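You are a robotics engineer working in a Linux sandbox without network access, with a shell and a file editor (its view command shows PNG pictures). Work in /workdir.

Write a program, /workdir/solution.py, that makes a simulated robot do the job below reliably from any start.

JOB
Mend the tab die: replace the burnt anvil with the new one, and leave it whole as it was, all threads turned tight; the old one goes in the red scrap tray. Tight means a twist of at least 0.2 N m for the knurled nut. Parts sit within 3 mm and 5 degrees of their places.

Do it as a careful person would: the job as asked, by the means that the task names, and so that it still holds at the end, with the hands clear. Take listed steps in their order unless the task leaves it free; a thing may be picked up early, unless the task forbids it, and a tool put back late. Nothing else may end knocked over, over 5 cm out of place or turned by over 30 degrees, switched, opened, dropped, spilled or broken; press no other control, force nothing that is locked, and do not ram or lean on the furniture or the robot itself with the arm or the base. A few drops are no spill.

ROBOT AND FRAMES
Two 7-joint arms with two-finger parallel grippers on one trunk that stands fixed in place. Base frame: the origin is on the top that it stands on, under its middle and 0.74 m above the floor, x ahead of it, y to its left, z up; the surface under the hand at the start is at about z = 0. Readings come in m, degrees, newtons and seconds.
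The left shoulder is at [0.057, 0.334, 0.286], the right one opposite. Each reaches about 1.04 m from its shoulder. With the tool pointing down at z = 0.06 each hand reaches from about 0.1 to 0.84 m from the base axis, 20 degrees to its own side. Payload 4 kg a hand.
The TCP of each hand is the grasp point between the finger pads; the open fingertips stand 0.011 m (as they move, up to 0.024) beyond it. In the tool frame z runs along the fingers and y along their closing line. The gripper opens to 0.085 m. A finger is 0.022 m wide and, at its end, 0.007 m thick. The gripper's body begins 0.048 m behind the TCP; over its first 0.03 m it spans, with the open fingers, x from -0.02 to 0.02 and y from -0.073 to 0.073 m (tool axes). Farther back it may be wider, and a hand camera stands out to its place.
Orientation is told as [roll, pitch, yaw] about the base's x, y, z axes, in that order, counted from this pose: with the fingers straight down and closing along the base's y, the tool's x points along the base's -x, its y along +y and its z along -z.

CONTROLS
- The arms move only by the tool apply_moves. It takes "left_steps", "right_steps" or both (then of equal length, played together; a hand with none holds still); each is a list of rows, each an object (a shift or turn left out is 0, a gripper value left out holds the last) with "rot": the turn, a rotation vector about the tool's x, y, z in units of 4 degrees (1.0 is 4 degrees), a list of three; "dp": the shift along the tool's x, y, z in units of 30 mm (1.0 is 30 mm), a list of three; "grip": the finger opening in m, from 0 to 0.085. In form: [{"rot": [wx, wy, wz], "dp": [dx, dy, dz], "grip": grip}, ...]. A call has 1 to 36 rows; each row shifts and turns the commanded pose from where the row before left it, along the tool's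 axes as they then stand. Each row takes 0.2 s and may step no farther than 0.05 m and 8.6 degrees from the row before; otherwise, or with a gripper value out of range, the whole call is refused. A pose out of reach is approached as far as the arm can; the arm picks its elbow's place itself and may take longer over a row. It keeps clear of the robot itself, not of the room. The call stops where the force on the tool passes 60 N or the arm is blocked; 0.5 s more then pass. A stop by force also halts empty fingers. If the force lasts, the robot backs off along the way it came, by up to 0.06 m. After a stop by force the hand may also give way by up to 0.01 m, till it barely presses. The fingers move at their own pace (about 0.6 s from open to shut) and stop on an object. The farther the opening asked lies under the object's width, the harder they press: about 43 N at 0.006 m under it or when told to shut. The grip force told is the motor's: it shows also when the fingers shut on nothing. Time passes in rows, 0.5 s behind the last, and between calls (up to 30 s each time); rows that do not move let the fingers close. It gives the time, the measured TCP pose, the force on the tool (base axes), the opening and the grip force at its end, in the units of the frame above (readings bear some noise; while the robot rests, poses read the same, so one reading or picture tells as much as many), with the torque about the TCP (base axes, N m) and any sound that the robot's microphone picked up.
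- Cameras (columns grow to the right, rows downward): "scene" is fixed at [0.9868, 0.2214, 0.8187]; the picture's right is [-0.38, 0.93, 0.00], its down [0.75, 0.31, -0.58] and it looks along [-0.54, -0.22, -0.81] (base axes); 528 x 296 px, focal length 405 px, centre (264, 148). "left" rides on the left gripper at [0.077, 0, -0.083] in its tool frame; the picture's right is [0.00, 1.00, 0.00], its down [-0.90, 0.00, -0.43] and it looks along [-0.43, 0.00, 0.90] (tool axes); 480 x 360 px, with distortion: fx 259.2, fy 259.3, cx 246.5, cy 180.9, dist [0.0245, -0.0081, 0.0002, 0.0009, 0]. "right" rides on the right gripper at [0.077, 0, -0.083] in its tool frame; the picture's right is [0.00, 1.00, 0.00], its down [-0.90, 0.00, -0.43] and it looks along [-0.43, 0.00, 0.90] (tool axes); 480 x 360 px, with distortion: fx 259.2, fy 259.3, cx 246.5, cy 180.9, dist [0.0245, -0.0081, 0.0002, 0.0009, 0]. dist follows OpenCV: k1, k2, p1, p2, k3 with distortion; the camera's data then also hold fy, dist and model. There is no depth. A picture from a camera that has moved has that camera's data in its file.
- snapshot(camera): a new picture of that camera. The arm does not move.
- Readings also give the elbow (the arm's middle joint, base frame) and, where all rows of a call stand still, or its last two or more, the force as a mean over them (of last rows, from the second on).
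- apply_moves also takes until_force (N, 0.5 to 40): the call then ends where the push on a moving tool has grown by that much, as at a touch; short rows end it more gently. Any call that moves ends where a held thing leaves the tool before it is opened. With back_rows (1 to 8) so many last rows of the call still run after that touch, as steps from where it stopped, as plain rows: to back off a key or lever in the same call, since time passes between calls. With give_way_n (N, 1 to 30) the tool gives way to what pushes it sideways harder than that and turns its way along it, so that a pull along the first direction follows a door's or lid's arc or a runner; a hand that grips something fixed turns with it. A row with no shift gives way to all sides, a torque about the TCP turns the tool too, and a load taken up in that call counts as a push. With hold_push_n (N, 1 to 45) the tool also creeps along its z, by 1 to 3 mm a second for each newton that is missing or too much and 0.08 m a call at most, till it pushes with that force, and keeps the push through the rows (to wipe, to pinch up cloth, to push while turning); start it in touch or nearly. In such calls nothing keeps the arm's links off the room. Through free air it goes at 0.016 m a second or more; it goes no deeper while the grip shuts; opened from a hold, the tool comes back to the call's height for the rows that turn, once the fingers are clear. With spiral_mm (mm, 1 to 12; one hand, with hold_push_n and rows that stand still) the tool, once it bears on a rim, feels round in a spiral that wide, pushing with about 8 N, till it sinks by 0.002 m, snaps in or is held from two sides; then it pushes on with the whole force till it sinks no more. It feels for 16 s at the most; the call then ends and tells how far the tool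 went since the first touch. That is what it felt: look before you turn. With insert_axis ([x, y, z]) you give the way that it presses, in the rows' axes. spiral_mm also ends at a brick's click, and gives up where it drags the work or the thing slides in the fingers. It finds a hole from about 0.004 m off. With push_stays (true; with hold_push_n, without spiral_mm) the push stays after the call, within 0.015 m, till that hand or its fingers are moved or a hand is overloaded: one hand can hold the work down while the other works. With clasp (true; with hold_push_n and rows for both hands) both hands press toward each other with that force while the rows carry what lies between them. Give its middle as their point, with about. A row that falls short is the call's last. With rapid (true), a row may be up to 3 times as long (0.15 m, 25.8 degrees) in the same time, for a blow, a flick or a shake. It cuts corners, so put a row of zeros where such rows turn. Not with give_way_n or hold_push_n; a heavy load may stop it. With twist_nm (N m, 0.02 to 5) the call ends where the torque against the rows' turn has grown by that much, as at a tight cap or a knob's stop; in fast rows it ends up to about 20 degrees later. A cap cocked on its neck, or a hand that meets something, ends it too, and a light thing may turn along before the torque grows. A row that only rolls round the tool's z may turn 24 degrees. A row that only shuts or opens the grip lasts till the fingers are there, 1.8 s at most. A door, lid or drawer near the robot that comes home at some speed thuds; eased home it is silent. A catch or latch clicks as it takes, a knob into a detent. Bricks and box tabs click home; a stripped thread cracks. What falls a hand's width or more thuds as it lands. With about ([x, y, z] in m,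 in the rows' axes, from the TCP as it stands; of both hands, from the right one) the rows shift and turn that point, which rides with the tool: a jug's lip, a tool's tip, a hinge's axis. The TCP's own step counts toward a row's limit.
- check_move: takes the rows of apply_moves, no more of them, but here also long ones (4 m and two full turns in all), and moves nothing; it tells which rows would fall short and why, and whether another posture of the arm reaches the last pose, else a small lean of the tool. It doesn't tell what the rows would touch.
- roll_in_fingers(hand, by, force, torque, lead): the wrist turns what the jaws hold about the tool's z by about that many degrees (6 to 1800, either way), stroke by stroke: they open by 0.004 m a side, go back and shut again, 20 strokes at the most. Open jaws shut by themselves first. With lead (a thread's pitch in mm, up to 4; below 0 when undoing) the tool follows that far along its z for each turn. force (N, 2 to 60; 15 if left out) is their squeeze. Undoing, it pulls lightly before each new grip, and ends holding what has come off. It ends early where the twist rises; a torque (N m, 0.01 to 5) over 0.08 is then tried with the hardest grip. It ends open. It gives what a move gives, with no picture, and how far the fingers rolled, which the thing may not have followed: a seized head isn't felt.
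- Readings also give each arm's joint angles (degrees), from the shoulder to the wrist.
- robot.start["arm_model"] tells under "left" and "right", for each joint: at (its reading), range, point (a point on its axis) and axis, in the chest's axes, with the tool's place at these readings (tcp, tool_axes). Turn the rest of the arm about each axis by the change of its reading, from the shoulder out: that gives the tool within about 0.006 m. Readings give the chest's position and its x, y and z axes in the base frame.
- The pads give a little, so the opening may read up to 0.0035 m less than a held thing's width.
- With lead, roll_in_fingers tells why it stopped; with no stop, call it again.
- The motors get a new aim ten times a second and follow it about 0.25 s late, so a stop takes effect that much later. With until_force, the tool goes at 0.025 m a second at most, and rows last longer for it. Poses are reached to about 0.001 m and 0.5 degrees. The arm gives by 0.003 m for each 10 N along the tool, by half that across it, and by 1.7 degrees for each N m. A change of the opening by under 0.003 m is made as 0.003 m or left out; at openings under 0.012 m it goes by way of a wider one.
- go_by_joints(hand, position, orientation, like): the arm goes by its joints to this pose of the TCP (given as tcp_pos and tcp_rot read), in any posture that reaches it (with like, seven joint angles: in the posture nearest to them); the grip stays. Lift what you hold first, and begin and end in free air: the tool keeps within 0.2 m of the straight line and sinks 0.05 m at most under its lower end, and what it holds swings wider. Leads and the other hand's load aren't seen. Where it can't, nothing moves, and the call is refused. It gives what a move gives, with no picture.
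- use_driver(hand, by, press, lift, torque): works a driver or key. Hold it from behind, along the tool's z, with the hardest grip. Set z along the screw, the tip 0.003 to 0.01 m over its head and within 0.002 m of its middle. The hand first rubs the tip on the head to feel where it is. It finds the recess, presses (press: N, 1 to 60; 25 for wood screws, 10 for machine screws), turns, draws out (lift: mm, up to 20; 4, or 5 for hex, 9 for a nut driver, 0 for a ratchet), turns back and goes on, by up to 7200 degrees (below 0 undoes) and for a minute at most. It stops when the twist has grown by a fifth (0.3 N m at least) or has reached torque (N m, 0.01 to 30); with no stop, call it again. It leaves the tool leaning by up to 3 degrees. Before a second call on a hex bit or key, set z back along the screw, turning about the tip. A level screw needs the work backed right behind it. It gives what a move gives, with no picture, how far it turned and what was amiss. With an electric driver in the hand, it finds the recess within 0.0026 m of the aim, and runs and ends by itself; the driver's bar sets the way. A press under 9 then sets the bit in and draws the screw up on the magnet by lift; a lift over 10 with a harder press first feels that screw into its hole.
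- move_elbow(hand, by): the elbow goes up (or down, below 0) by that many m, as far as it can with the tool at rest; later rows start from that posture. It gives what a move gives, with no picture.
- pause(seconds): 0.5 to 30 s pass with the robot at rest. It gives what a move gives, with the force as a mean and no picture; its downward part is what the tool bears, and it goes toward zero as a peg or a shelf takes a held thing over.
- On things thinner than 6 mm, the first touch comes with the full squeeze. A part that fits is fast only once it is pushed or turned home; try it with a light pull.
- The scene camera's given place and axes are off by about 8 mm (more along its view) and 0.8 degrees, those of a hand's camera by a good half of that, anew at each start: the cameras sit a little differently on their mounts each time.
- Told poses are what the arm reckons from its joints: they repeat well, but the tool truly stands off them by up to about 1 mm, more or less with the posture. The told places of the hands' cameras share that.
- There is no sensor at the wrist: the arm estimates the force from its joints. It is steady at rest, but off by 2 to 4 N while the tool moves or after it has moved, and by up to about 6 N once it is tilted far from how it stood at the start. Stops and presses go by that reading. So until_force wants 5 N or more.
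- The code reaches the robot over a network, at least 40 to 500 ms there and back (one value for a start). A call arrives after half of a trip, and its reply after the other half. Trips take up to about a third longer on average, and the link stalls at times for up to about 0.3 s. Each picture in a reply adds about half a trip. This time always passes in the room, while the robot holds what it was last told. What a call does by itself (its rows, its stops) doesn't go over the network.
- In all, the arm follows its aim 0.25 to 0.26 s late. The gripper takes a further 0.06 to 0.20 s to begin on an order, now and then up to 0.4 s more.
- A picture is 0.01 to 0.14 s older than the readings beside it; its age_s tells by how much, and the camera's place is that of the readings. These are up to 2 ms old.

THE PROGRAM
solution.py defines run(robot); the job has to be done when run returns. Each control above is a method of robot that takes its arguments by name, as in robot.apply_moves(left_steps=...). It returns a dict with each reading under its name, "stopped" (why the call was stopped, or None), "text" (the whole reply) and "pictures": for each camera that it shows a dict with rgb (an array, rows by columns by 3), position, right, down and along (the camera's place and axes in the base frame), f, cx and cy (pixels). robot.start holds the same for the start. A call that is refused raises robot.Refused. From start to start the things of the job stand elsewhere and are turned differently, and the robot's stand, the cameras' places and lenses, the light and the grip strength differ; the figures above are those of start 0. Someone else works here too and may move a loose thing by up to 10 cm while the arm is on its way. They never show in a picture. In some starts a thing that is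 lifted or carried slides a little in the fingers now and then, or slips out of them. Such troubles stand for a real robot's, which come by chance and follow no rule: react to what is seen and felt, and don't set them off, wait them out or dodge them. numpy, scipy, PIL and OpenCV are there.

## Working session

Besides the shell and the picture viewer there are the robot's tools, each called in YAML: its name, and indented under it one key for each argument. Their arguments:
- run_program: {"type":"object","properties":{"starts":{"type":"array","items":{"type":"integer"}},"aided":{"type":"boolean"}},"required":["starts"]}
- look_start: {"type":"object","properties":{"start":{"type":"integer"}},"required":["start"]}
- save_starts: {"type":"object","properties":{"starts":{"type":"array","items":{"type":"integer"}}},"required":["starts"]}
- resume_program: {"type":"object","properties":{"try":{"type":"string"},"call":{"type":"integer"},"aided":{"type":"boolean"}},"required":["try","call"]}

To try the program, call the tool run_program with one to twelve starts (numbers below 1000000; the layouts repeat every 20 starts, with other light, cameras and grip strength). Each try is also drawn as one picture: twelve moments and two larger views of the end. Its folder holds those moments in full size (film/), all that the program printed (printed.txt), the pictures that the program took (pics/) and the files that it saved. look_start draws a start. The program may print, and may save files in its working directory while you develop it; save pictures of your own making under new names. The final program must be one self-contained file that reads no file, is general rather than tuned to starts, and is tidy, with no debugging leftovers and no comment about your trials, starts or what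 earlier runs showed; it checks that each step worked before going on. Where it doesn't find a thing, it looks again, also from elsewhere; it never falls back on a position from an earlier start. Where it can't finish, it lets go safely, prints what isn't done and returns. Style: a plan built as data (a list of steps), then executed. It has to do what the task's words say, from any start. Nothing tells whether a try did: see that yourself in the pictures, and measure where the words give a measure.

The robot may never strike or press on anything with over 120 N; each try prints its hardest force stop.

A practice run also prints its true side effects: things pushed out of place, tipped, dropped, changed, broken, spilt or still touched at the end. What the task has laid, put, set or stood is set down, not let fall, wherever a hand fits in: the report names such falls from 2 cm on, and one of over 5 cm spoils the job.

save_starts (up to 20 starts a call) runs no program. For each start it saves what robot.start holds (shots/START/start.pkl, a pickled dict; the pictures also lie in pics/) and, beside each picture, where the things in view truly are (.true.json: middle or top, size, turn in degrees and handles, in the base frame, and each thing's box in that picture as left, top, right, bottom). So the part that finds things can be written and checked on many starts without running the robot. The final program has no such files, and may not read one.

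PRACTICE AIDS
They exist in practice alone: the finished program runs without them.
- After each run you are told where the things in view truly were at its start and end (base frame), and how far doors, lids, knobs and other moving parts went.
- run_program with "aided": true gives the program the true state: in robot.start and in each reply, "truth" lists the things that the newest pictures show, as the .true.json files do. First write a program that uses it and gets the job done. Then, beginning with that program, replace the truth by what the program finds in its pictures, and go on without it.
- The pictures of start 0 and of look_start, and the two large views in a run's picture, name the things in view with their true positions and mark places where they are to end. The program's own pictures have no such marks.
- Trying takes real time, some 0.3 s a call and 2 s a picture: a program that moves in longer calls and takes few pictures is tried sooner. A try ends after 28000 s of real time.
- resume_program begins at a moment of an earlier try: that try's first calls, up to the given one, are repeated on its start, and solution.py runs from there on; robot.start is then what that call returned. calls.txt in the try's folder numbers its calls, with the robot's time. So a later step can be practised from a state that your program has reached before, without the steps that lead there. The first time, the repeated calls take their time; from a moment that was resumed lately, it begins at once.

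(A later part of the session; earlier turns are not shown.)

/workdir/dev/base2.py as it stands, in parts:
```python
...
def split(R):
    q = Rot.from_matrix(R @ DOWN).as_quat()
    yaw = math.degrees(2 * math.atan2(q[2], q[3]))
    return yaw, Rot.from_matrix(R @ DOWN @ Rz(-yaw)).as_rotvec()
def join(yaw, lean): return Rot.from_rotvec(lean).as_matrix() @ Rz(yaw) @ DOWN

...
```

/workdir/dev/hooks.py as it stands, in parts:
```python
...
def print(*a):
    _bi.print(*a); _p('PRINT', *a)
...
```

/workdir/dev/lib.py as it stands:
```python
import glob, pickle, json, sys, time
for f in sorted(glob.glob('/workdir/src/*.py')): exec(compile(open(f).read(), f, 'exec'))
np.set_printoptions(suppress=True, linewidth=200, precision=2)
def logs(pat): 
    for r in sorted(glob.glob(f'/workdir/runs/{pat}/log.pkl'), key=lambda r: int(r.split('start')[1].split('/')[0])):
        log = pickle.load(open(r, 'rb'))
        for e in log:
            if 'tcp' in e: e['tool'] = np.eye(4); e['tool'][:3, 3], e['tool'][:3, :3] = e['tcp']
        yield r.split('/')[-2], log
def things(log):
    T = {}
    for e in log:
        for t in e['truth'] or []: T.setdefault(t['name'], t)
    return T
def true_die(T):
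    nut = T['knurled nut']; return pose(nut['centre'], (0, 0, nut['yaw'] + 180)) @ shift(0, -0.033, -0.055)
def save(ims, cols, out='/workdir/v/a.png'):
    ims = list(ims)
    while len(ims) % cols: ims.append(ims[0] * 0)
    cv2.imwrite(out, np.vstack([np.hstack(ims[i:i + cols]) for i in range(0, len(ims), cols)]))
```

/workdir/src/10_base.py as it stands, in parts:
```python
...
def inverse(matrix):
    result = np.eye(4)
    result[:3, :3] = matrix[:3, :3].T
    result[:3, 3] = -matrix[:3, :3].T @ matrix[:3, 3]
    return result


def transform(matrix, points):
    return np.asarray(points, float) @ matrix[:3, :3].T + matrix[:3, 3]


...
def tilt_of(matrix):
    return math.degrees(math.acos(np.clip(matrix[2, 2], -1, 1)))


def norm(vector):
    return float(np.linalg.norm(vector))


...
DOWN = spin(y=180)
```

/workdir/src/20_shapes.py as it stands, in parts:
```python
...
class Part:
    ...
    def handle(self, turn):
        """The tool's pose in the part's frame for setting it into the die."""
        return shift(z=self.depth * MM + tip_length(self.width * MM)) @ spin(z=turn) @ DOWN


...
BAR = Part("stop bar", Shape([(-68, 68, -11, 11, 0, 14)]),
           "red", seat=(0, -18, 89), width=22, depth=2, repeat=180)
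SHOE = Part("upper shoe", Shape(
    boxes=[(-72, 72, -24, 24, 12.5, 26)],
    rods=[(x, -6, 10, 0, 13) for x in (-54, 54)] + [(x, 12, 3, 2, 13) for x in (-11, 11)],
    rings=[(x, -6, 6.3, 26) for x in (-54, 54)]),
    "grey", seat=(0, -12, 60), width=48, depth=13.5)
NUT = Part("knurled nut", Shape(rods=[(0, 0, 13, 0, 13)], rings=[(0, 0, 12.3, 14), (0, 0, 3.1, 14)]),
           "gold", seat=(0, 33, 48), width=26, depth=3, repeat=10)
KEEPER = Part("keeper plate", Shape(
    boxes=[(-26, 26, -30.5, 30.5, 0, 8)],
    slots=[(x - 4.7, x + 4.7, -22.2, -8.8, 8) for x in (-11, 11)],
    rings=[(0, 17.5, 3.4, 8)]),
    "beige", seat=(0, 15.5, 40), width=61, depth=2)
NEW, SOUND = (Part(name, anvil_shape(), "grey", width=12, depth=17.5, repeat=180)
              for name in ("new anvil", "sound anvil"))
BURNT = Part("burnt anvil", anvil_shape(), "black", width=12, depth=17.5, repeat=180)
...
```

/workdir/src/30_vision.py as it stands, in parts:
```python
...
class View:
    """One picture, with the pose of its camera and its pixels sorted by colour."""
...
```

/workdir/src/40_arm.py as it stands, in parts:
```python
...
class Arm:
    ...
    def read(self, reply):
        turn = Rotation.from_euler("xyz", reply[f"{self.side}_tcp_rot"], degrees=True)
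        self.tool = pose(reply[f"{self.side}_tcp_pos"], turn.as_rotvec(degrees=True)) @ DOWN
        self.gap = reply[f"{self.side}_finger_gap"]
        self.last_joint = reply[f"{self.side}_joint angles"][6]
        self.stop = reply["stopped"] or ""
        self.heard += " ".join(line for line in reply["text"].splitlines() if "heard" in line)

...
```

run_program:
  starts: [0,1,2,3,4,5,6,7,9,10,11,12]
  aided: true

```text
start 0: the program ran to its end; ended at 520 s after 200 calls; force stops 0; side effects: none; picture: runs/017_start0/film.png
truly, at the start (base frame, m): anvil middle [0.511, 0.025, 0.038], turned -180.0 degrees; new anvil middle [0.423, -0.079, 0.014], turned -96.0 degrees; keeper plate middle [0.5, 0.041, 0.044], turned -180.0 degrees; upper die shoe middle [0.5, 0.013, 0.073], turned -180.0 degrees; knurled nut middle [0.5, 0.058, 0.055], turned -180.0 degrees; stop bar middle [0.5, 0.007, 0.096], turned 180.0 degrees; burnt anvil middle [0.489, 0.025, 0.038], turned -180.0 degrees; red scrap tray top [0.715, -0.03, 0.004], turned -177.0 degrees; die leaflet middle [0.441, -0.297, 0.133], turned 165.0 degrees; anvil holder middle [0.35, -0.065, 0.005], turned 180.0 degrees; scrap tray middle [0.715, -0.03, 0.015], turned -177.0 degrees
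truly, at the end (base frame, m): anvil middle [0.512, 0.025, 0.039], turned -180.0 degrees; new anvil middle [0.485, 0.025, 0.038], turned 0.0 degrees; keeper plate middle [0.651, 0.1, 0.004], turned -180.0 degrees; upper die shoe middle [0.501, 0.16, 0.013], turned 180.0 degrees; knurled nut middle [0.366, 0.084, 0.007], turned -153.0 degrees; stop bar middle [0.546, -0.095, 0.007], turned 180.0 degrees; burnt anvil middle [0.702, -0.023, 0.018], turned 116.0 degrees; red scrap tray top [0.715, -0.03, 0.004], turned -177.0 degrees; anvil holder middle [0.35, -0.065, 0.005], turned 180.0 degrees; scrap tray middle [0.715, -0.03, 0.015], turned -177.0 degrees; die leaflet middle [0.441, -0.297, 0.133], turned 165.0 degrees
dark 0 442
put the burnt anvil in the scrap tray: the burnt anvil slipped out of the fingers
dark 0 411
dark 193 438
set the new anvil in its pocket: the new anvil does not sit in its place
set the new anvil in its pocket: the new anvil does not sit in its place
set the new anvil in its pocket: the hand finds no way to the new anvil
Not done: set the new anvil in its pocket; put back the keeper plate; turn the knurled nut tight; put back the upper shoe; press the stop bar home; take the hand clear.

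start 1: the program ran to its end; ended at 461 s after 183 calls; force stops 0; side effects: die anvil1 is still touched; picture: runs/017_start1/film.png
truly, at the start (base frame, m): anvil middle [0.511, 0.075, 0.038], turned -180.0 degrees; new anvil middle [0.587, 0.003, 0.014], turned 86.0 degrees; keeper plate middle [0.5, 0.091, 0.044], turned -180.0 degrees; upper die shoe middle [0.5, 0.063, 0.073], turned -180.0 degrees; knurled nut middle [0.5, 0.108, 0.055], turned -180.0 degrees; stop bar middle [0.5, 0.057, 0.096], turned 180.0 degrees; burnt anvil middle [0.489, 0.075, 0.038], turned -180.0 degrees; red scrap tray top [0.715, 0.02, 0.004], turned -177.0 degrees; anvil holder middle [0.35, -0.015, 0.005], turned 180.0 degrees; die leaflet middle [0.592, -0.294, 0.133], turned 179.0 degrees
truly, at the end (base frame, m): anvil middle [0.511, 0.075, 0.038], turned 180.0 degrees; new anvil middle [0.49, 0.076, 0.115], turned -178.0 degrees; keeper plate middle [0.651, 0.15, 0.004], turned -180.0 degrees; upper die shoe middle [0.5, 0.21, 0.013], turned -179.0 degrees; knurled nut middle [0.366, 0.134, 0.007], turned -162.0 degrees; stop bar middle [0.485, -0.045, 0.007], turned -180.0 degrees; burnt anvil middle [0.716, 0.02, 0.018], turned 155.0 degrees; red scrap tray top [0.715, 0.02, 0.004], turned -177.0 degrees; anvil holder middle [0.35, -0.015, 0.005], turned 180.0 degrees; scrap tray middle [0.715, 0.02, 0.015], turned -177.0 degrees; die leaflet middle [0.592, -0.294, 0.133], turned 179.0 degrees
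dark 0 412
dark 206 416
set the new anvil in its pocket: the new anvil does not sit in its place
set the new anvil in its pocket: the hand did not get there (out of reach)
set the new anvil in its pocket: the hand did not get there (out of reach)
Not done: set the new anvil in its pocket; put back the keeper plate; turn the knurled nut tight; put back the upper shoe; press the stop bar home; take the hand clear.

start 2: the program ran to its end; ended at 698 s after 225 calls; force stops 0; side effects: none; picture: runs/017_start2/film.png
truly, at the start (base frame, m): anvil middle [0.45, 0.343, 0.038], turned -135.0 degrees; new anvil middle [0.48, 0.451, 0.014], turned -115.0 degrees; keeper plate middle [0.431, 0.347, 0.044], turned -135.0 degrees; upper die shoe middle [0.45, 0.327, 0.073], turned -135.0 degrees; knurled nut middle [0.419, 0.359, 0.055], turned -135.0 degrees; stop bar middle [0.455, 0.323, 0.096], turned -135.0 degrees; burnt anvil middle [0.434, 0.328, 0.038], turned -135.0 degrees; red scrap tray top [0.633, 0.449, 0.004], turned -132.0 degrees; anvil holder middle [0.4, 0.166, 0.005], turned -135.0 degrees; die leaflet middle [0.691, 0.107, 0.133], turned -150.0 degrees
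truly, at the end (base frame, m): anvil middle [0.449, 0.344, 0.038], turned -135.0 degrees; new anvil middle [0.434, 0.328, 0.038], turned -135.0 degrees; keeper plate middle [0.431, 0.347, 0.044], turned -135.0 degrees; upper die shoe middle [0.368, 0.456, 0.013], turned -135.0 degrees; knurled nut middle [0.419, 0.359, 0.055], turned -11.0 degrees; stop bar middle [0.517, 0.246, 0.007], turned -135.0 degrees; burnt anvil middle [0.635, 0.448, 0.018], turned -169.0 degrees; red scrap tray top [0.633, 0.449, 0.004], turned -132.0 degrees; anvil holder middle [0.4, 0.166, 0.005], turned -135.0 degrees; scrap tray middle [0.633, 0.449, 0.015], turned -132.0 degrees; die leaflet middle [0.691, 0.107, 0.133], turned -150.0 degrees
dark 0 530
dark 201 533
turn the knurled nut tight: the knurled nut does not sit in its place
turn the knurled nut tight: the knurled nut slipped out of the fingers
turn the knurled nut tight: the knurled nut slipped out of the fingers
Not done: turn the knurled nut tight; put back the upper shoe; press the stop bar home; take the hand clear.

start 3: the program ran to its end; ended at 419 s after 153 calls; force stops 0; side effects: none; picture: runs/017_start3/film.png
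truly, at the start (base frame, m): new anvil middle [0.474, -0.117, 0.014], turned 171.0 degrees; keeper plate middle [0.55, 0.091, 0.044], turned -180.0 degrees; upper die shoe middle [0.55, 0.063, 0.073], turned -180.0 degrees; knurled nut middle [0.55, 0.108, 0.055], turned -180.0 degrees; stop bar middle [0.55, 0.057, 0.096], turned 180.0 degrees; red scrap tray top [0.765, 0.02, 0.004], turned -177.0 degrees; die leaflet middle [0.524, -0.276, 0.133], turned 174.0 degrees; anvil holder middle [0.4, -0.015, 0.005], turned 180.0 degrees
truly, at the end (base frame, m): anvil middle [0.561, 0.075, 0.038], turned 180.0 degrees; new anvil middle [0.474, -0.117, 0.014], turned 171.0 degrees; keeper plate middle [0.702, 0.152, 0.004], turned -180.0 degrees; upper die shoe middle [0.565, 0.21, 0.013], turned 180.0 degrees; knurled nut middle [0.416, 0.135, 0.007], turned -155.0 degrees; stop bar middle [0.551, -0.045, 0.007], turned 179.0 degrees; burnt anvil middle [0.539, 0.07, 0.04], turned -179.0 degrees; red scrap tray top [0.765, 0.02, 0.004], turned -177.0 degrees; die leaflet middle [0.524, -0.276, 0.133], turned 174.0 degrees; anvil holder middle [0.4, -0.015, 0.005], turned 180.0 degrees
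dark 0 384
put the burnt anvil in the scrap tray: the burnt anvil slipped out of the fingers
dark 0 389
put the burnt anvil in the scrap tray: the hand did not get there (out of reach)
dark 0 394
put the burnt anvil in the scrap tray: the hand did not get there (out of reach)
Not done: put the burnt anvil in the scrap tray; set the new anvil in its pocket; put back the keeper plate; turn the knurled nut tight; put back the upper shoe; press the stop bar home; take the hand clear.

start 4: the program ran to its end; ended at 694 s after 251 calls; force stops 0; side effects: none; picture: runs/017_start4/film.png
truly, at the start (base frame, m): new anvil middle [0.42, -0.092, 0.007], turned 163.0 degrees; keeper plate middle [0.5, 0.041, 0.044], turned -180.0 degrees; upper die shoe middle [0.5, 0.013, 0.073], turned -180.0 degrees; knurled nut middle [0.5, 0.058, 0.055], turned -180.0 degrees; stop bar middle [0.5, 0.007, 0.096], turned 180.0 degrees; red scrap tray top [0.715, -0.03, 0.004], turned -177.0 degrees; die leaflet middle [0.51, -0.277, 0.133], turned 179.0 degrees; anvil holder middle [0.467, -0.128, 0.005], turned 168.0 degrees; scrap tray middle [0.715, -0.03, 0.015], turned -177.0 degrees
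truly, at the end (base frame, m): anvil middle [0.511, 0.025, 0.038], turned -180.0 degrees; new anvil middle [0.49, 0.025, 0.038], turned -180.0 degrees; keeper plate middle [0.501, 0.04, 0.044], turned 180.0 degrees; upper die shoe middle [0.68, 0.13, 0.013], turned -180.0 degrees; knurled nut middle [0.677, 0.098, 0.013], turned -174.0 degrees; stop bar middle [0.485, 0.145, 0.007], turned 180.0 degrees; burnt anvil middle [0.703, -0.022, 0.018], turned 115.0 degrees; red scrap tray top [0.715, -0.03, 0.004], turned -177.0 degrees; anvil holder middle [0.467, -0.128, 0.005], turned 168.0 degrees; scrap tray middle [0.715, -0.03, 0.015], turned -177.0 degrees; die leaflet middle [0.51, -0.277, 0.133], turned 179.0 degrees
dark 0 445
dark 193 413
turn the knurled nut tight: the nut does not get tight
turn the knurled nut tight: the fingers did not shut on the knurled nut
turn the knurled nut tight: the fingers did not shut on the knurled nut
Not done: turn the knurled nut tight; put back the upper shoe; press the stop bar home; take the hand clear.

start 5: the program ran to its end; ended at 510 s after 212 calls; force stops 0; side effects: die anvil1 is still touched; picture: runs/017_start5/film.png
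truly, at the start (base frame, m): new anvil middle [0.435, 0.042, 0.014], turned -172.0 degrees; keeper plate middle [0.6, 0.091, 0.044], turned -180.0 degrees; upper die shoe middle [0.6, 0.063, 0.073], turned -180.0 degrees; knurled nut middle [0.6, 0.108, 0.055], turned -180.0 degrees; stop bar middle [0.6, 0.057, 0.096], turned 180.0 degrees; red scrap tray top [0.575, -0.053, 0.004], turned 161.0 degrees; die leaflet middle [0.54, -0.252, 0.133], turned -175.0 degrees; anvil holder middle [0.45, -0.015, 0.005], turned 180.0 degrees; scrap tray middle [0.575, -0.053, 0.015], turned 161.0 degrees
truly, at the end (base frame, m): anvil middle [0.61, 0.075, 0.038], turned 180.0 degrees; new anvil middle [0.586, 0.075, 0.069], turned 180.0 degrees; keeper plate middle [0.467, 0.27, 0.004], turned 180.0 degrees; upper die shoe middle [0.405, 0.149, 0.013], turned -180.0 degrees; knurled nut middle [0.719, 0.196, 0.007], turned -154.0 degrees; stop bar middle [0.601, 0.209, 0.007], turned -180.0 degrees; burnt anvil middle [0.577, -0.053, 0.018], turned 144.0 degrees; red scrap tray top [0.575, -0.053, 0.004], turned 161.0 degrees; scrap tray middle [0.575, -0.053, 0.015], turned 161.0 degrees; anvil holder middle [0.45, -0.017, 0.005], turned -179.0 degrees; die leaflet middle [0.54, -0.252, 0.133], turned -175.0 degrees
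dark 0 468
dark 163 459
set the new anvil in its pocket: the new anvil slipped out of the fingers
set the new anvil in its pocket: the new anvil does not go into its seat
set the new anvil in its pocket: the new anvil does not go into its seat
Not done: set the new anvil in its pocket; put back the keeper plate; turn the knurled nut tight; put back the upper shoe; press the stop bar home; take the hand clear.

start 6: the program ran to its end; ended at 550 s after 205 calls; force stops 0; side effects: die anvil1 is still touched; picture: runs/017_start6/film.png
truly, at the start (base frame, m): new anvil middle [0.503, -0.114, 0.014], turned 77.0 degrees; keeper plate middle [0.5, 0.041, 0.044], turned -180.0 degrees; upper die shoe middle [0.5, 0.013, 0.073], turned -180.0 degrees; knurled nut middle [0.5, 0.058, 0.055], turned -180.0 degrees; stop bar middle [0.5, 0.007, 0.096], turned 180.0 degrees; red scrap tray top [0.715, -0.03, 0.004], turned -177.0 degrees; die leaflet middle [0.54, -0.299, 0.133], turned 174.0 degrees; anvil holder middle [0.35, -0.065, 0.005], turned 180.0 degrees; scrap tray middle [0.715, -0.03, 0.015], turned -177.0 degrees
truly, at the end (base frame, m): anvil middle [0.511, 0.025, 0.038], turned 180.0 degrees; new anvil middle [0.487, 0.025, 0.069], turned -180.0 degrees; keeper plate middle [0.351, 0.1, 0.004], turned -180.0 degrees; upper die shoe middle [0.68, 0.13, 0.013], turned 179.0 degrees; knurled nut middle [0.441, -0.095, 0.007], turned -154.0 degrees; stop bar middle [0.485, 0.145, 0.007], turned 180.0 degrees; burnt anvil middle [0.701, -0.022, 0.018], turned 116.0 degrees; red scrap tray top [0.715, -0.03, 0.004], turned -177.0 degrees; anvil holder middle [0.35, -0.065, 0.005], turned 180.0 degrees; scrap tray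 middle [0.715, -0.03, 0.015], turned -177.0 degrees; die leaflet middle [0.54, -0.299, 0.133], turned 174.0 degrees
dark 0 423
dark 194 434
set the new anvil in its pocket: the new anvil does not sit in its place
set the new anvil in its pocket: the new anvil does not sit in its place
set the new anvil in its pocket: the new anvil does not go into its seat
Not done: set the new anvil in its pocket; put back the keeper plate; turn the knurled nut tight; put back the upper shoe; press the stop bar home; take the hand clear.

start 7: the program ran to its end; ended at 529 s after 239 calls; force stops 0; side effects: die nut is still touched; picture: runs/017_start7/film.png
truly, at the start (base frame, m): anvil middle [0.611, 0.075, 0.038], turned -180.0 degrees; new anvil middle [0.537, 0.209, 0.014], turned -6.0 degrees; keeper plate middle [0.6, 0.091, 0.044], turned -180.0 degrees; upper die shoe middle [0.6, 0.063, 0.073], turned -180.0 degrees; knurled nut middle [0.6, 0.108, 0.055], turned -180.0 degrees; stop bar middle [0.6, 0.057, 0.096], turned 180.0 degrees; burnt anvil middle [0.589, 0.075, 0.038], turned -180.0 degrees; red scrap tray top [0.815, 0.02, 0.004], turned -177.0 degrees; anvil holder middle [0.45, -0.015, 0.005], turned 180.0 degrees; die leaflet middle [0.641, -0.211, 0.133], turned -179.0 degrees
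truly, at the end (base frame, m): keeper plate middle [0.601, 0.09, 0.044], turned 180.0 degrees; upper die shoe middle [0.66, 0.21, 0.013], turned -180.0 degrees; knurled nut middle [0.601, 0.105, 0.094], turned -36.0 degrees; stop bar middle [0.601, -0.045, 0.007], turned 180.0 degrees; burnt anvil middle [0.822, 0.017, 0.018], turned -171.0 degrees; red scrap tray top [0.815, 0.02, 0.004], turned -177.0 degrees; anvil holder middle [0.45, -0.015, 0.005], turned 180.0 degrees; scrap tray middle [0.815, 0.02, 0.015], turned -177.0 degrees; die leaflet middle [0.641, -0.211, 0.133], turned -179.0 degrees
take off the stop bar: the stop bar slipped out of the fingers
dark 0 401
dark 213 386
turn the knurled nut tight: the knurled nut does not go into its seat
turn the knurled nut tight: the knurled nut does not go into its seat
turn the knurled nut tight: the knurled nut does not go into its seat
Not done: turn the knurled nut tight; put back the upper shoe; press the stop bar home; take the hand clear.

start 9: the program ran to its end; ended at 494 s after 196 calls; force stops 0; side effects: die anvil1 is still touched; picture: runs/017_start9/film.png
truly, at the start (base frame, m): new anvil middle [0.418, 0.131, 0.014], turned 145.0 degrees; keeper plate middle [0.325, 0.241, 0.044], turned -135.0 degrees; upper die shoe middle [0.344, 0.221, 0.073], turned -135.0 degrees; knurled nut middle [0.313, 0.253, 0.055], turned -135.0 degrees; stop bar middle [0.349, 0.217, 0.096], turned -135.0 degrees; red scrap tray top [0.527, 0.343, 0.004], turned -132.0 degrees; die leaflet middle [0.529, -0.07, 0.133], turned -143.0 degrees; anvil holder middle [0.293, 0.06, 0.005], turned -135.0 degrees; yellow plug middle [0.659, 0.58, 0.007], turned 135.0 degrees; black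 plug middle [0.681, 0.532, 0.007], turned 135.0 degrees; scrap tray middle [0.527, 0.343, 0.015], turned -132.0 degrees
truly, at the end (base frame, m): anvil middle [0.345, 0.238, 0.039], turned -135.0 degrees; new anvil middle [0.334, 0.228, 0.082], turned -135.0 degrees; keeper plate middle [0.187, 0.019, 0.004], turned -135.0 degrees; upper die shoe middle [0.382, 0.426, 0.013], turned -135.0 degrees; knurled nut middle [0.369, 0.123, 0.007], turned -108.0 degrees; stop bar middle [0.517, 0.2, 0.007], turned -135.0 degrees; burnt anvil middle [0.526, 0.341, 0.018], turned -179.0 degrees; red scrap tray top [0.527, 0.343, 0.004], turned -132.0 degrees; anvil holder middle [0.293, 0.06, 0.005], turned -135.0 degrees; scrap tray middle [0.527, 0.343, 0.015], turned -132.0 degrees; die leaflet middle [0.529, -0.07, 0.133], turned -143.0 degrees
dark 0 452
dark 193 454
set the new anvil in its pocket: the new anvil does not go into its seat
set the new anvil in its pocket: the new anvil does not go into its seat
set the new anvil in its pocket: the new anvil does not go into its seat
Not done: set the new anvil in its pocket; put back the keeper plate; turn the knurled nut tight; put back the upper shoe; press the stop bar home; take the hand clear.

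start 10: the program ran to its end; ended at 44 s after 28 calls; force stops 0; side effects: none; picture: runs/017_start10/film.png
truly, at the start (base frame, m): anvil middle [0.611, 0.025, 0.038], turned -180.0 degrees; new anvil middle [0.713, 0.061, 0.01], turned -27.0 degrees; keeper plate middle [0.6, 0.041, 0.044], turned -180.0 degrees; upper die shoe middle [0.6, 0.013, 0.073], turned -180.0 degrees; knurled nut middle [0.6, 0.058, 0.055], turned -180.0 degrees; stop bar middle [0.6, 0.007, 0.096], turned 180.0 degrees; burnt anvil middle [0.589, 0.025, 0.038], turned -180.0 degrees; red scrap tray top [0.815, -0.03, 0.004], turned -177.0 degrees; die leaflet middle [0.506, -0.271, 0.133], turned 177.0 degrees; anvil holder middle [0.45, -0.065, 0.005], turned 180.0 degrees
truly, at the end (base frame, m): anvil middle [0.611, 0.025, 0.038], turned -180.0 degrees; new anvil middle [0.713, 0.061, 0.01], turned -27.0 degrees; keeper plate middle [0.6, 0.041, 0.044], turned -180.0 degrees; upper die shoe middle [0.6, 0.013, 0.073], turned -180.0 degrees; knurled nut middle [0.6, 0.058, 0.055], turned -180.0 degrees; stop bar middle [0.6, 0.007, 0.096], turned 180.0 degrees; burnt anvil middle [0.589, 0.025, 0.038], turned -180.0 degrees; red scrap tray top [0.815, -0.03, 0.004], turned -177.0 degrees; anvil holder middle [0.45, -0.065, 0.005], turned 180.0 degrees; scrap tray middle [0.815, -0.03, 0.015], turned -177.0 degrees; die leaflet middle [0.506, -0.271, 0.133], turned 177.0 degrees
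find the die: the die cannot be seen from enough sides
find the die: the die cannot be seen from enough sides
find the die: the die cannot be seen from enough sides
Not done: find the die; find the new anvil; find the scrap tray; take off the stop bar; take off the upper shoe; undo the knurled nut; take off the keeper plate; tell the burnt anvil from the sound one; put the burnt anvil in the scrap tray; set the new anvil in its pocket; put back the keeper plate; turn the knurled nut tight; put back the upper shoe; press the stop bar home; take the hand clear.

start 11: the program ran to its end; ended at 477 s after 196 calls; force stops 0; side effects: die anvil1 is still touched; picture: runs/017_start11/film.png
truly, at the start (base frame, m): new anvil middle [0.569, 0.234, 0.014], turned -105.0 degrees; keeper plate middle [0.6, 0.091, 0.044], turned -180.0 degrees; upper die shoe middle [0.6, 0.063, 0.073], turned -180.0 degrees; knurled nut middle [0.6, 0.108, 0.055], turned -180.0 degrees; stop bar middle [0.6, 0.057, 0.096], turned 180.0 degrees; red scrap tray top [0.815, 0.02, 0.004], turned -177.0 degrees; die leaflet middle [0.551, -0.233, 0.133], turned -163.0 degrees; anvil holder middle [0.45, -0.015, 0.005], turned 180.0 degrees
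truly, at the end (base frame, m): anvil middle [0.611, 0.075, 0.038], turned 180.0 degrees; new anvil middle [0.595, 0.075, 0.081], turned 180.0 degrees; keeper plate middle [0.48, 0.239, 0.004], turned 180.0 degrees; upper die shoe middle [0.69, 0.209, 0.013], turned -180.0 degrees; knurled nut middle [0.468, 0.134, 0.007], turned -154.0 degrees; stop bar middle [0.601, -0.045, 0.007], turned 180.0 degrees; burnt anvil middle [0.817, 0.015, 0.018], turned -172.0 degrees; red scrap tray top [0.815, 0.02, 0.004], turned -177.0 degrees; anvil holder middle [0.45, -0.015, 0.005], turned 180.0 degrees; scrap tray middle [0.815, 0.02, 0.015], turned -177.0 degrees; die leaflet middle [0.551, -0.233, 0.133], turned -163.0 degrees
dark 0 384
dark 211 383
set the new anvil in its pocket: the new anvil does not go into its seat
set the new anvil in its pocket: the new anvil does not go into its seat
set the new anvil in its pocket: the new anvil does not go into its seat
Not done: set the new anvil in its pocket; put back the keeper plate; turn the knurled nut tight; put back the upper shoe; press the stop bar home; take the hand clear.

start 12: the program ran to its end; ended at 557 s after 230 calls; force stops 0; side effects: die keeper is still touched; picture: runs/017_start12/film.png
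truly, at the start (base frame, m): new anvil middle [0.413, -0.051, 0.014], turned -46.0 degrees; keeper plate middle [0.5, 0.041, 0.044], turned -180.0 degrees; upper die shoe middle [0.5, 0.013, 0.073], turned -180.0 degrees; knurled nut middle [0.5, 0.058, 0.055], turned -180.0 degrees; stop bar middle [0.5, 0.007, 0.096], turned 180.0 degrees; red scrap tray top [0.537, -0.079, 0.004], turned -170.0 degrees; die leaflet middle [0.407, -0.267, 0.133], turned -176.0 degrees; anvil holder middle [0.35, -0.065, 0.005], turned 180.0 degrees; scrap tray middle [0.537, -0.079, 0.015], turned -170.0 degrees
truly, at the end (base frame, m): anvil middle [0.511, 0.025, 0.038], turned 180.0 degrees; new anvil middle [0.489, 0.025, 0.038], turned 180.0 degrees; keeper plate middle [0.5, 0.04, 0.074], turned 180.0 degrees; upper die shoe middle [0.68, 0.131, 0.013], turned 180.0 degrees; knurled nut middle [0.351, 0.055, 0.007], turned -155.0 degrees; stop bar middle [0.486, 0.145, 0.007], turned -180.0 degrees; burnt anvil middle [0.536, -0.079, 0.018], turned 139.0 degrees; red scrap tray top [0.537, -0.079, 0.004], turned -170.0 degrees; scrap tray middle [0.537, -0.079, 0.015], turned -170.0 degrees; anvil holder middle [0.35, -0.065, 0.005], turned 180.0 degrees; die leaflet middle [0.407, -0.267, 0.133], turned -176.0 degrees
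dark 0 481
dark 149 467
put back the keeper plate: the keeper plate does not go into its seat
put back the keeper plate: the keeper plate does not go into its seat
put back the keeper plate: the keeper plate does not go into its seat
Not done: put back the keeper plate; turn the knurled nut tight; put back the upper shoe; press the stop bar home; take the hand clear.
```

```bash
cd /workdir && cat > dev/st.sh <<'EOF'
#!/bin/bash
# st.sh RUN 'step text' nlines [alljudges]
f=/workdir/runs/$1/out.txt
if [ -z "$4" ]; then sed -n "/STEP $2/,\$p" $f | grep -v 'xzY' ; else sed -n "/STEP $2/,\$p" $f; fi | head -$3 | sed -e 's/stopped in row [0-9]* (left hand): the force on the tool changed.*/TOUCH/' -e 's/  */ /g' | cut -c1-190
EOF
chmod +x dev/st.sh; dev/st.sh 017_start11 'set the new' 45; dev/st.sh 017_start6 'set the new' 34
```

```text
STEP set the new anvil in its pocket cpu 11
 #134 apply [569.3 234.7 128.8] [ 0. 0. -104.5] F [0. 0.2 0.1] gap 0.0852 
 #135 picture 37
 judge new anvil xyZ n=1 0.70 moved 0.3 0.2 err [-0.1 -0. -0.2] yaw 0.2 tilt 0.0/0
 #136 apply [569.2 234.5 128.7] [ 0.3 0. 98.8] F [ 0.5 -0.1 0.2] gap 0.0852 
 #137 picture 38
 #138 apply [569.5 234.5 128.6] [ 0.1 0. -121. ] F [ 1.6 0.7 -0.2] gap 0.0852 
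 #139 picture 39
 judge new anvil xyZ n=3 0.68 moved 0.2 0.0 err [ 0.1 0. -0.2] yaw 0.4 tilt 0.0/0
 judge new anvil xyZ n=3 0.68 moved 1.5 21.5 err [ 0.1 0. -0.2] yaw 0.5 tilt 0.0/0
 judge new anvil xyZ n=3 0.66 moved 1.5 25.3 err [ 0. 0. -0.2] yaw 0.3 tilt 0.0/0
 judge new anvil xyZ n=3 0.44 moved 1.1 2.2 err [ 1.4 3.6 -0.3] yaw 0.2 tilt 180.0/0
 judge new anvil xyZ n=3 0.43 moved 1.9 11.7 err [ 1.3 3.7 -0.3] yaw 0.3 tilt 180.0/0
 judge new anvil xyZ n=3 0.43 moved 1.6 19.5 err [ 1.3 3.3 -0.3] yaw -2.5 tilt 180.0/0
 judge new anvil xyZ n=3 0.36 moved 1.0 7.1 err [ 0.6 -1.4 -0.2] yaw 49.1 tilt 0.0/0
 judge new anvil xyZ n=3 0.44 moved 1.5 24.5 err [ 1.6 3. -0.3] yaw 7.5 tilt 180.0/0
 judge new anvil xyZ n=3 0.36 moved 1.5 5.7 err [-2.1 -0.1 -0.2] yaw -47.7 tilt 0.0/0
 judge new anvil xyZ n=3 0.36 moved 1.9 4.2 err [ 2.5 -1.1 -4. ] yaw -9.2 tilt 90.0/0
 #140 apply [568.9 234.6 58.7] [ -0.1 0. -104.5] F [0.9 1. 0.8] gap 0.0275 
 #141 picture 40
 judge new anvil xyZ n=1 0.66 moved 0.5 0.6 err [-0.2 -0.4 -0.2] yaw -0.1 tilt 0.0/0
 #142 apply [569.3 233.5 58.7] [ 0.1 0.3 -105.3] F [ 1.1 1.1 -0.3] gap 0.0275 
 #143 apply {'until_force': 10} [569.4 233.8 42.2] [ 0.1 0.3 -105.3] F [ 1.3 -0.3 -0.1] gap 0.0275 
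 FEEL left 0.0
 #144 apply [569.4 233.8 42.2] [ 0.1 0.2 -105.3] F [ 1.5 -0.5 -0.3] gap 0.0121 
 #145 apply [569.5 234.2 61.7] [ 0.1 0.3 -105.3] F [-0.5 0.6 -0.9] gap 0.0121 
 #146 apply [589. 74.8 78.5] [ -0.3 0.1 179.8] F [ 1.5 0.1 -2.2] gap 0.0121 
 #147 picture 41
 GRASP new anvil slide [ 7.1 0. -5.8] [ 0. -6.2 -0. ] err [ 3.8 -0.3 5.9] yaw -0.2 tilt 6.1/1
 #148 apply [583. 75.1 78.5] [ 0. 6.3 179.9] F [-0.5 1.9 -1.1] gap 0.0121 
 #149 apply {'until_force': 10} [584.4 75.2 66.4] [ 0.2 6.9 179.9] F [ 1.9 -2.6 -3. ] gap 0.0121 TOUCH
 FEEL left 7.4
 #150 apply [582.1 74.3 73.5] [ 0. 5.7 179.9] F [ 4.1 -0.6 2.1] gap 0.0121 
 #151 picture 42
 GRASP new anvil slide [-2.2 -0. 2.8] [-0. -0.9 -0. ] err [-0.1 -0.1 3.1] yaw -0.0 tilt 1.4/9
 #152 apply [583.9 75.4 71.2] [ 0. 7. -179.6] F [ 0.5 -1.1 -0.2] gap 0.0121 
 #153 apply {'until_force': 10} [583.4 75.2 66.8] [ -0.1 6.7 -179.8] F [ 0.4 -1.4 -0.1] gap 0.0121 TOUCH
 FEEL left 4.8
 #154 apply [585.4 74.7 74.8] [ 0. 7.6 179.8] F [0.7 1.3 0.4] gap 0.0121 
 #155 picture 43
 GRASP new anvil slide [-0.2 -0. 0.2] [0. 0.7 0. ] err [ 0. -0.6 3.8] yaw -0.1 tilt 1.2/10
 #156 apply [584.9 75.5 74.5] [ -0.3 6.4 179.8] F [0.2 0.1 0.5] gap 0.0121 
 #157 apply {'until_force': 10} [584.1 75.3 66.5] [ -0.2 6.2 179.9] F [0.6 0.6 1.1] gap 0.0121 TOUCH
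 FEEL left 4.3
 #158 apply [585.7 74.8 74.9] [ 0.1 6.4 179.9] F [-0.4 -0.3 -0.4] gap 0.0121 
STEP set the new anvil in its pocket cpu 12
 #133 apply [ 502.9 -113.2 127.3] [-0.1 0.2 75.8] F [ 0. -2.4 -0.5] gap 0.0853 
 #134 picture 36
 judge new anvil xyZ n=1 0.77 moved 0.5 1.7 err [-0.3 0.9 -0.2] yaw 0.5 tilt 0.0/0
 #135 apply [ 503.1 -114.2 127.7] [ 0.3 0. 64.8] F [-0.5 -2.1 -1.1] gap 0.0853 
 #136 picture 37
 #137 apply [ 503.5 -114.1 128.4] [ 0.1 0.1 -155.8] F [-1.5 -3. -1.2] gap 0.0853 
 #138 picture 38
 judge new anvil xyZ n=3 0.73 moved 0.2 0.7 err [-0.1 0.6 -0.2] yaw -0.4 tilt 0.0/0
 judge new anvil xyZ n=3 0.46 moved 0.7 0.7 err [-1.2 -2.1 -0.3] yaw -0.7 tilt 180.0/0
 judge new anvil xyZ n=3 0.72 moved 1.5 19.4 err [-0.1 0.6 -0.2] yaw -0.6 tilt 0.0/0
 judge new anvil xyZ n=3 0.72 moved 1.5 19.9 err [-0.1 0.6 -0.2] yaw 0.1 tilt 0.0/0
 judge new anvil xyZ n=3 0.45 moved 0.7 13.1 err [-1.2 -2.1 -0.3] yaw -0.9 tilt 180.0/0
 judge new anvil xyZ n=3 0.40 moved 1.4 6.3 err [-2.4 -1.8 -0.3] yaw 13.7 tilt 180.0/0
 judge new anvil xyZ n=3 0.41 moved 1.0 15.6 err [-0.2 -2. -0.3] yaw -18.4 tilt 180.0/0
 judge new anvil xyZ n=3 0.38 moved 0.6 8.6 err [ 0.4 1.8 -0.2] yaw 48.6 tilt 0.0/0
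 judge new anvil xyZ n=3 0.39 moved 1.6 4.2 err [ 2. 1.5 -0.2] yaw -39.8 tilt 0.0/0
 judge new anvil xyZ n=3 0.36 moved 2.2 8.3 err [ 1.4 -1.3 -0.3] yaw 31.7 tilt 180.0/0
 #139 apply [ 503.2 -114.3 57.9] [-0.3 -0.2 76.8] F [-0.6 -2.1 -1.5] gap 0.028 
 #140 picture 39
 judge new anvil xyZ n=1 0.69 moved 0.8 0.3 err [ 0.3 1.3 -0.2] yaw -0.1 tilt 0.0/0
 #141 apply [ 502.8 -112.7 58.2] [ 0. 0.2 76.9] F [ 0.7 -0.5 -1.7] gap 0.028 
 #142 apply {'until_force': 10} [ 503. -113. 41.4] [ 0.1 0.2 76.9] F [-0.8 -1.2 0.8] gap 0.028 
 FEEL left 0.0
 #143 apply [ 503.1 -113.1 41.6] [ 0.1 0.2 76.9] F [ 0.3 -1.2 0.8] gap 0.012 
 #144 apply [ 502.8 -113.2 61.9] [ 0.1 0.2 76.9] F [ 0.3 -1.8 -0.4] gap 0.012 
 #145 apply [489.5 25.6 78.7] [ 0.2 -0.3 179.7] F [-0.8 -1.8 0.9] gap 0.012 
 #146 picture 40
 GRASP new anvil slide [-2.2 -0. 0.6] [0. 5.5 0. ] err [ 0. -0.1 -0.5] yaw -0.3 tilt 5.2/1
 #147 apply [491. 24.5 79. ] [ -0.2 -5.4 -179.9] F [ 0.3 -1.2 -0.2] gap 0.012 
 #148 apply {'until_force': 10} [492.1 24.5 64.5] [ -0.3 -5.4 -179.9] F [-0.8 -0.8 6.9] gap 0.012 
 FEEL left -1.4
 #149 apply [492. 24.6 64.3] [ -0.2 -5.4 -180. ] F [ 1.3 -1.8 0.3] gap 0.028 
 #150 apply [491.4 25.1 97.4] [ -0.2 -5.3 -180. ] F [ 0.6 -2.2 -0.2] gap 0.028 
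```

```bash
cd /workdir && cat > dev/slides.py <<'EOF'
exec(open('/workdir/dev/lib.py').read())
P = {p.name: p for p in (BAR, SHOE, NUT, KEEPER, NEW, BURNT)}
N = {'upper shoe': 'upper die shoe'}
for run, log in logs(sys.argv[1]):
    last = None; out = []
    for i, e in enumerate(log):
        if not e['held']: last = None; continue
        name = e['held'][0]; part = P[name]
        t = next((t for t in e['truth'] if t['name'] == N.get(name, name)), None)
        if t is None: continue
        v = View(e['pic'], e['gap'])
        c = transform(inverse(v.tool), t['centre'])
        mid = (part.shape.corners.min(0) + part.shape.corners.max(0)) / 2
        nom = transform(inverse(part.handle(0)), mid)
        d = (c - [0, 0, nom[2]]) * 1000
        tt = tilt_of(v.tool @ DOWN)
        s = f"{i}:{name.split()[0][:3]}{name.split()[1][0]} {d[0]:.1f} {d[1]:.1f} {d[2]:.1f} t{t['tilt']}/{tt:.0f}"
        if last is None or last[0] != name or norm(last[1] - d) > 1: out.append(s)
        last = name, d
    print(run[4:], ' | '.join(out))
print(t)
EOF
python dev/slides.py '01[67]_*'
```

```text
start0 14:stob -0.5 -0.8 0.5 t0/0 | 18:upps -0.0 -0.2 0.0 t0/0 | 21:knun -0.6 -0.3 -0.5 t0/0 | 25:keep -0.3 -0.4 -0.2 t0/0 | 37:bura -0.4 -0.3 -0.7 t10/10 | 45:newa -0.4 -0.5 -0.8 t0/0 | 51:newa -0.9 -0.6 1.1 t0/0
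start1 14:stob -1.5 0.1 0.7 t0/0 | 18:upps -1.1 -0.0 0.3 t0/0 | 19:upps -1.2 0.5 10.8 t0/1 | 22:knun -0.9 0.9 0.7 t0/0 | 26:keep -1.1 0.7 0.3 t0/0 | 33:bura -1.1 0.1 -0.3 t10/10 | 34:bura -0.6 0.4 0.6 t6/6 | 35:bura -0.8 0.5 -0.4 t6/6 | 41:newa -0.1 0.3 0.8 t1/0 | 47:newa -6.5 0.8 3.7 t47/0 | 49:newa -5.1 0.5 4.0 t9/38
start2 14:stob -0.2 -1.2 -0.4 t0/0 | 19:upps -0.2 -0.3 -0.1 t0/0 | 22:knun -0.1 0.1 2.1 t0/0 | 26:keep 0.2 -0.8 0.1 t0/0 | 33:bura -0.1 -0.6 -0.2 t1/0 | 41:newa -0.4 -0.8 1.0 t0/0 | 45:keep -0.3 -0.7 -0.5 t0/0 | 49:knun 0.3 -0.4 -1.7 t0/0
start3 14:stob 0.6 0.7 -0.5 t0/0 | 18:upps 1.4 0.4 -0.4 t0/0 | 21:knun 0.8 0.7 1.0 t0/0 | 25:keep 0.8 0.3 -0.2 t0/0 | 32:bura 0.8 0.8 1.6 t19/19 | 33:bura 0.5 -0.4 0.9 t12/12 | 35:bura 1.0 0.9 1.3 t19/20 | 36:bura 0.9 -0.4 0.9 t12/12
start3 14:stob -0.1 0.7 0.3 t0/0 | 18:upps 0.8 0.2 3.1 t0/0 | 21:knun 1.2 0.0 7.4 t0/0 | 25:keep 1.1 0.3 -0.1 t0/0
start4 14:stob -1.0 0.2 0.8 t0/0 | 18:upps -0.8 0.2 0.2 t0/0 | 21:knun 1.4 0.1 2.0 t0/0 | 26:keep -1.1 0.0 -0.1 t0/0 | 33:bura -1.7 0.3 0.0 t10/10 | 35:bura -0.7 1.2 -1.3 t32/31 | 36:bura -1.6 0.1 -0.6 t10/10
start4 14:stob -1.5 1.0 0.1 t0/0 | 18:upps -0.7 0.0 0.4 t0/0 | 21:knun -0.3 0.5 2.6 t0/0 | 25:keep -1.3 0.7 -0.2 t0/0 | 32:bura -2.1 0.7 -0.4 t11/10 | 33:bura -1.7 1.4 0.1 t5/6 | 34:bura -1.0 1.0 -0.6 t5/6 | 40:newa 3.4 -0.3 -4.2 t0/60 | 45:newa -0.2 -0.4 -0.6 t1/0 | 49:keep -0.7 -0.2 -0.9 t0/0 | 53:knun -0.1 -0.7 -2.3 t3/0
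start5 14:stob -0.5 0.8 2.5 t0/0 | 18:upps -0.7 0.3 0.3 t0/0 | 21:knun -0.3 0.7 3.5 t0/0 | 25:keep -0.8 1.1 -0.3 t0/0 | 32:bura 0.2 0.9 -1.1 t2/0 | 44:newa 0.0 1.1 -12.8 t0/0 | 49:newa -0.2 0.6 1.7 t0/0 | 51:newa 1.0 1.0 1.8 t8/4
start6 14:stob 0.7 0.5 -0.5 t0/0 | 18:upps -0.7 0.5 0.3 t0/0 | 21:knun 0.3 0.8 1.9 t0/0 | 25:keep -0.0 0.2 0.2 t0/0 | 32:bura -0.8 0.4 -0.6 t10/10 | 34:bura 0.6 0.4 -0.8 t6/6 | 40:newa 0.4 -0.1 0.0 t1/0 | 46:newa -2.1 -0.0 1.9 t0/0 | 52:newa -1.0 0.4 2.0 t0/0 | 55:newa -0.4 0.9 2.1 t7/3
start7 17:stob -0.1 0.6 -0.1 t0/0 | 21:upps -1.5 0.3 0.2 t0/0 | 24:knun -0.3 0.5 3.7 t0/0 | 28:keep -0.5 -0.0 0.0 t0/0 | 35:bura -0.1 0.4 -0.2 t20/20 | 43:newa -1.0 0.1 -0.1 t0/0 | 47:keep -0.3 0.9 0.7 t0/0 | 51:knun -0.0 -0.6 -0.9 t0/1 | 53:knun 0.7 -0.3 -2.4 t3/5
start8 14:stob -1.2 0.1 0.6 t0/0 | 18:upps -0.5 -0.6 0.3 t0/0 | 21:knun -0.6 0.5 0.9 t0/0 | 25:keep 0.1 -0.8 -0.2 t0/0 | 32:bura -1.8 -0.3 0.3 t1/0 | 39:newa -3.7 0.2 -11.7 t0/20 | 44:newa -0.6 -0.8 -1.0 t0/0 | 48:keep -1.2 -0.5 -0.6 t0/0 | 52:knun -0.5 -0.8 0.1 t0/0 | 56:upps -1.9 -0.6 0.1 t0/0 | 60:stob -1.3 -0.8 -0.6 t0/0
start9 14:stob 0.8 0.6 0.8 t0/0 | 18:upps 0.3 1.1 0.0 t0/0 | 19:upps -0.5 0.8 -2.0 t0/0 | 22:knun 0.9 -0.0 2.1 t0/0 | 26:keep 0.8 0.3 0.0 t0/0 | 33:bura 0.2 0.3 -0.5 t1/0 | 34:bura 1.3 0.7 -0.4 t1/0 | 35:bura 0.2 0.5 -0.4 t0/0 | 41:newa 0.6 1.1 -0.4 t1/0 | 44:newa 0.8 1.0 -0.7 t19/16 | 48:newa 1.6 0.9 -0.6 t23/20
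start10 
start11 14:stob 0.7 -0.9 0.6 t0/0 | 18:upps 0.2 -0.4 1.1 t0/0 | 21:knun -0.1 -0.1 1.6 t0/0 | 26:keep -0.2 -0.8 -1.0 t1/0 | 33:bura -0.3 -1.2 0.4 t20/20 | 41:newa 0.3 -0.3 -0.0 t1/0 | 42:newa 1.3 -0.1 0.0 t9/6 | 50:newa 0.5 -0.7 -0.4 t23/21
start12 14:stob -0.8 0.4 -0.3 t0/0 | 18:upps -0.5 -0.2 0.3 t0/0 | 21:knun 0.2 0.2 1.3 t0/0 | 25:keep -0.6 -0.1 4.3 t0/0 | 32:bura -0.3 -0.2 0.1 t1/0 | 33:bura -0.4 0.8 0.4 t1/0 | 34:bura -0.1 -0.0 -0.2 t0/0 | 40:newa 0.8 1.0 -14.9 t0/0 | 45:newa 1.1 0.7 0.8 t0/0 | 49:keep 0.2 -0.1 0.4 t0/0 | 57:keep 0.4 0.5 1.2 t1/2
{'name': 'keeper plate', 'centre': [0.5, 0.041, 0.064], 'size': [0.052, 0.061, 0.008], 'yaw': 180.0, 'tilt': 1, 'foot_top_z': [0.059, 0.069]}
```

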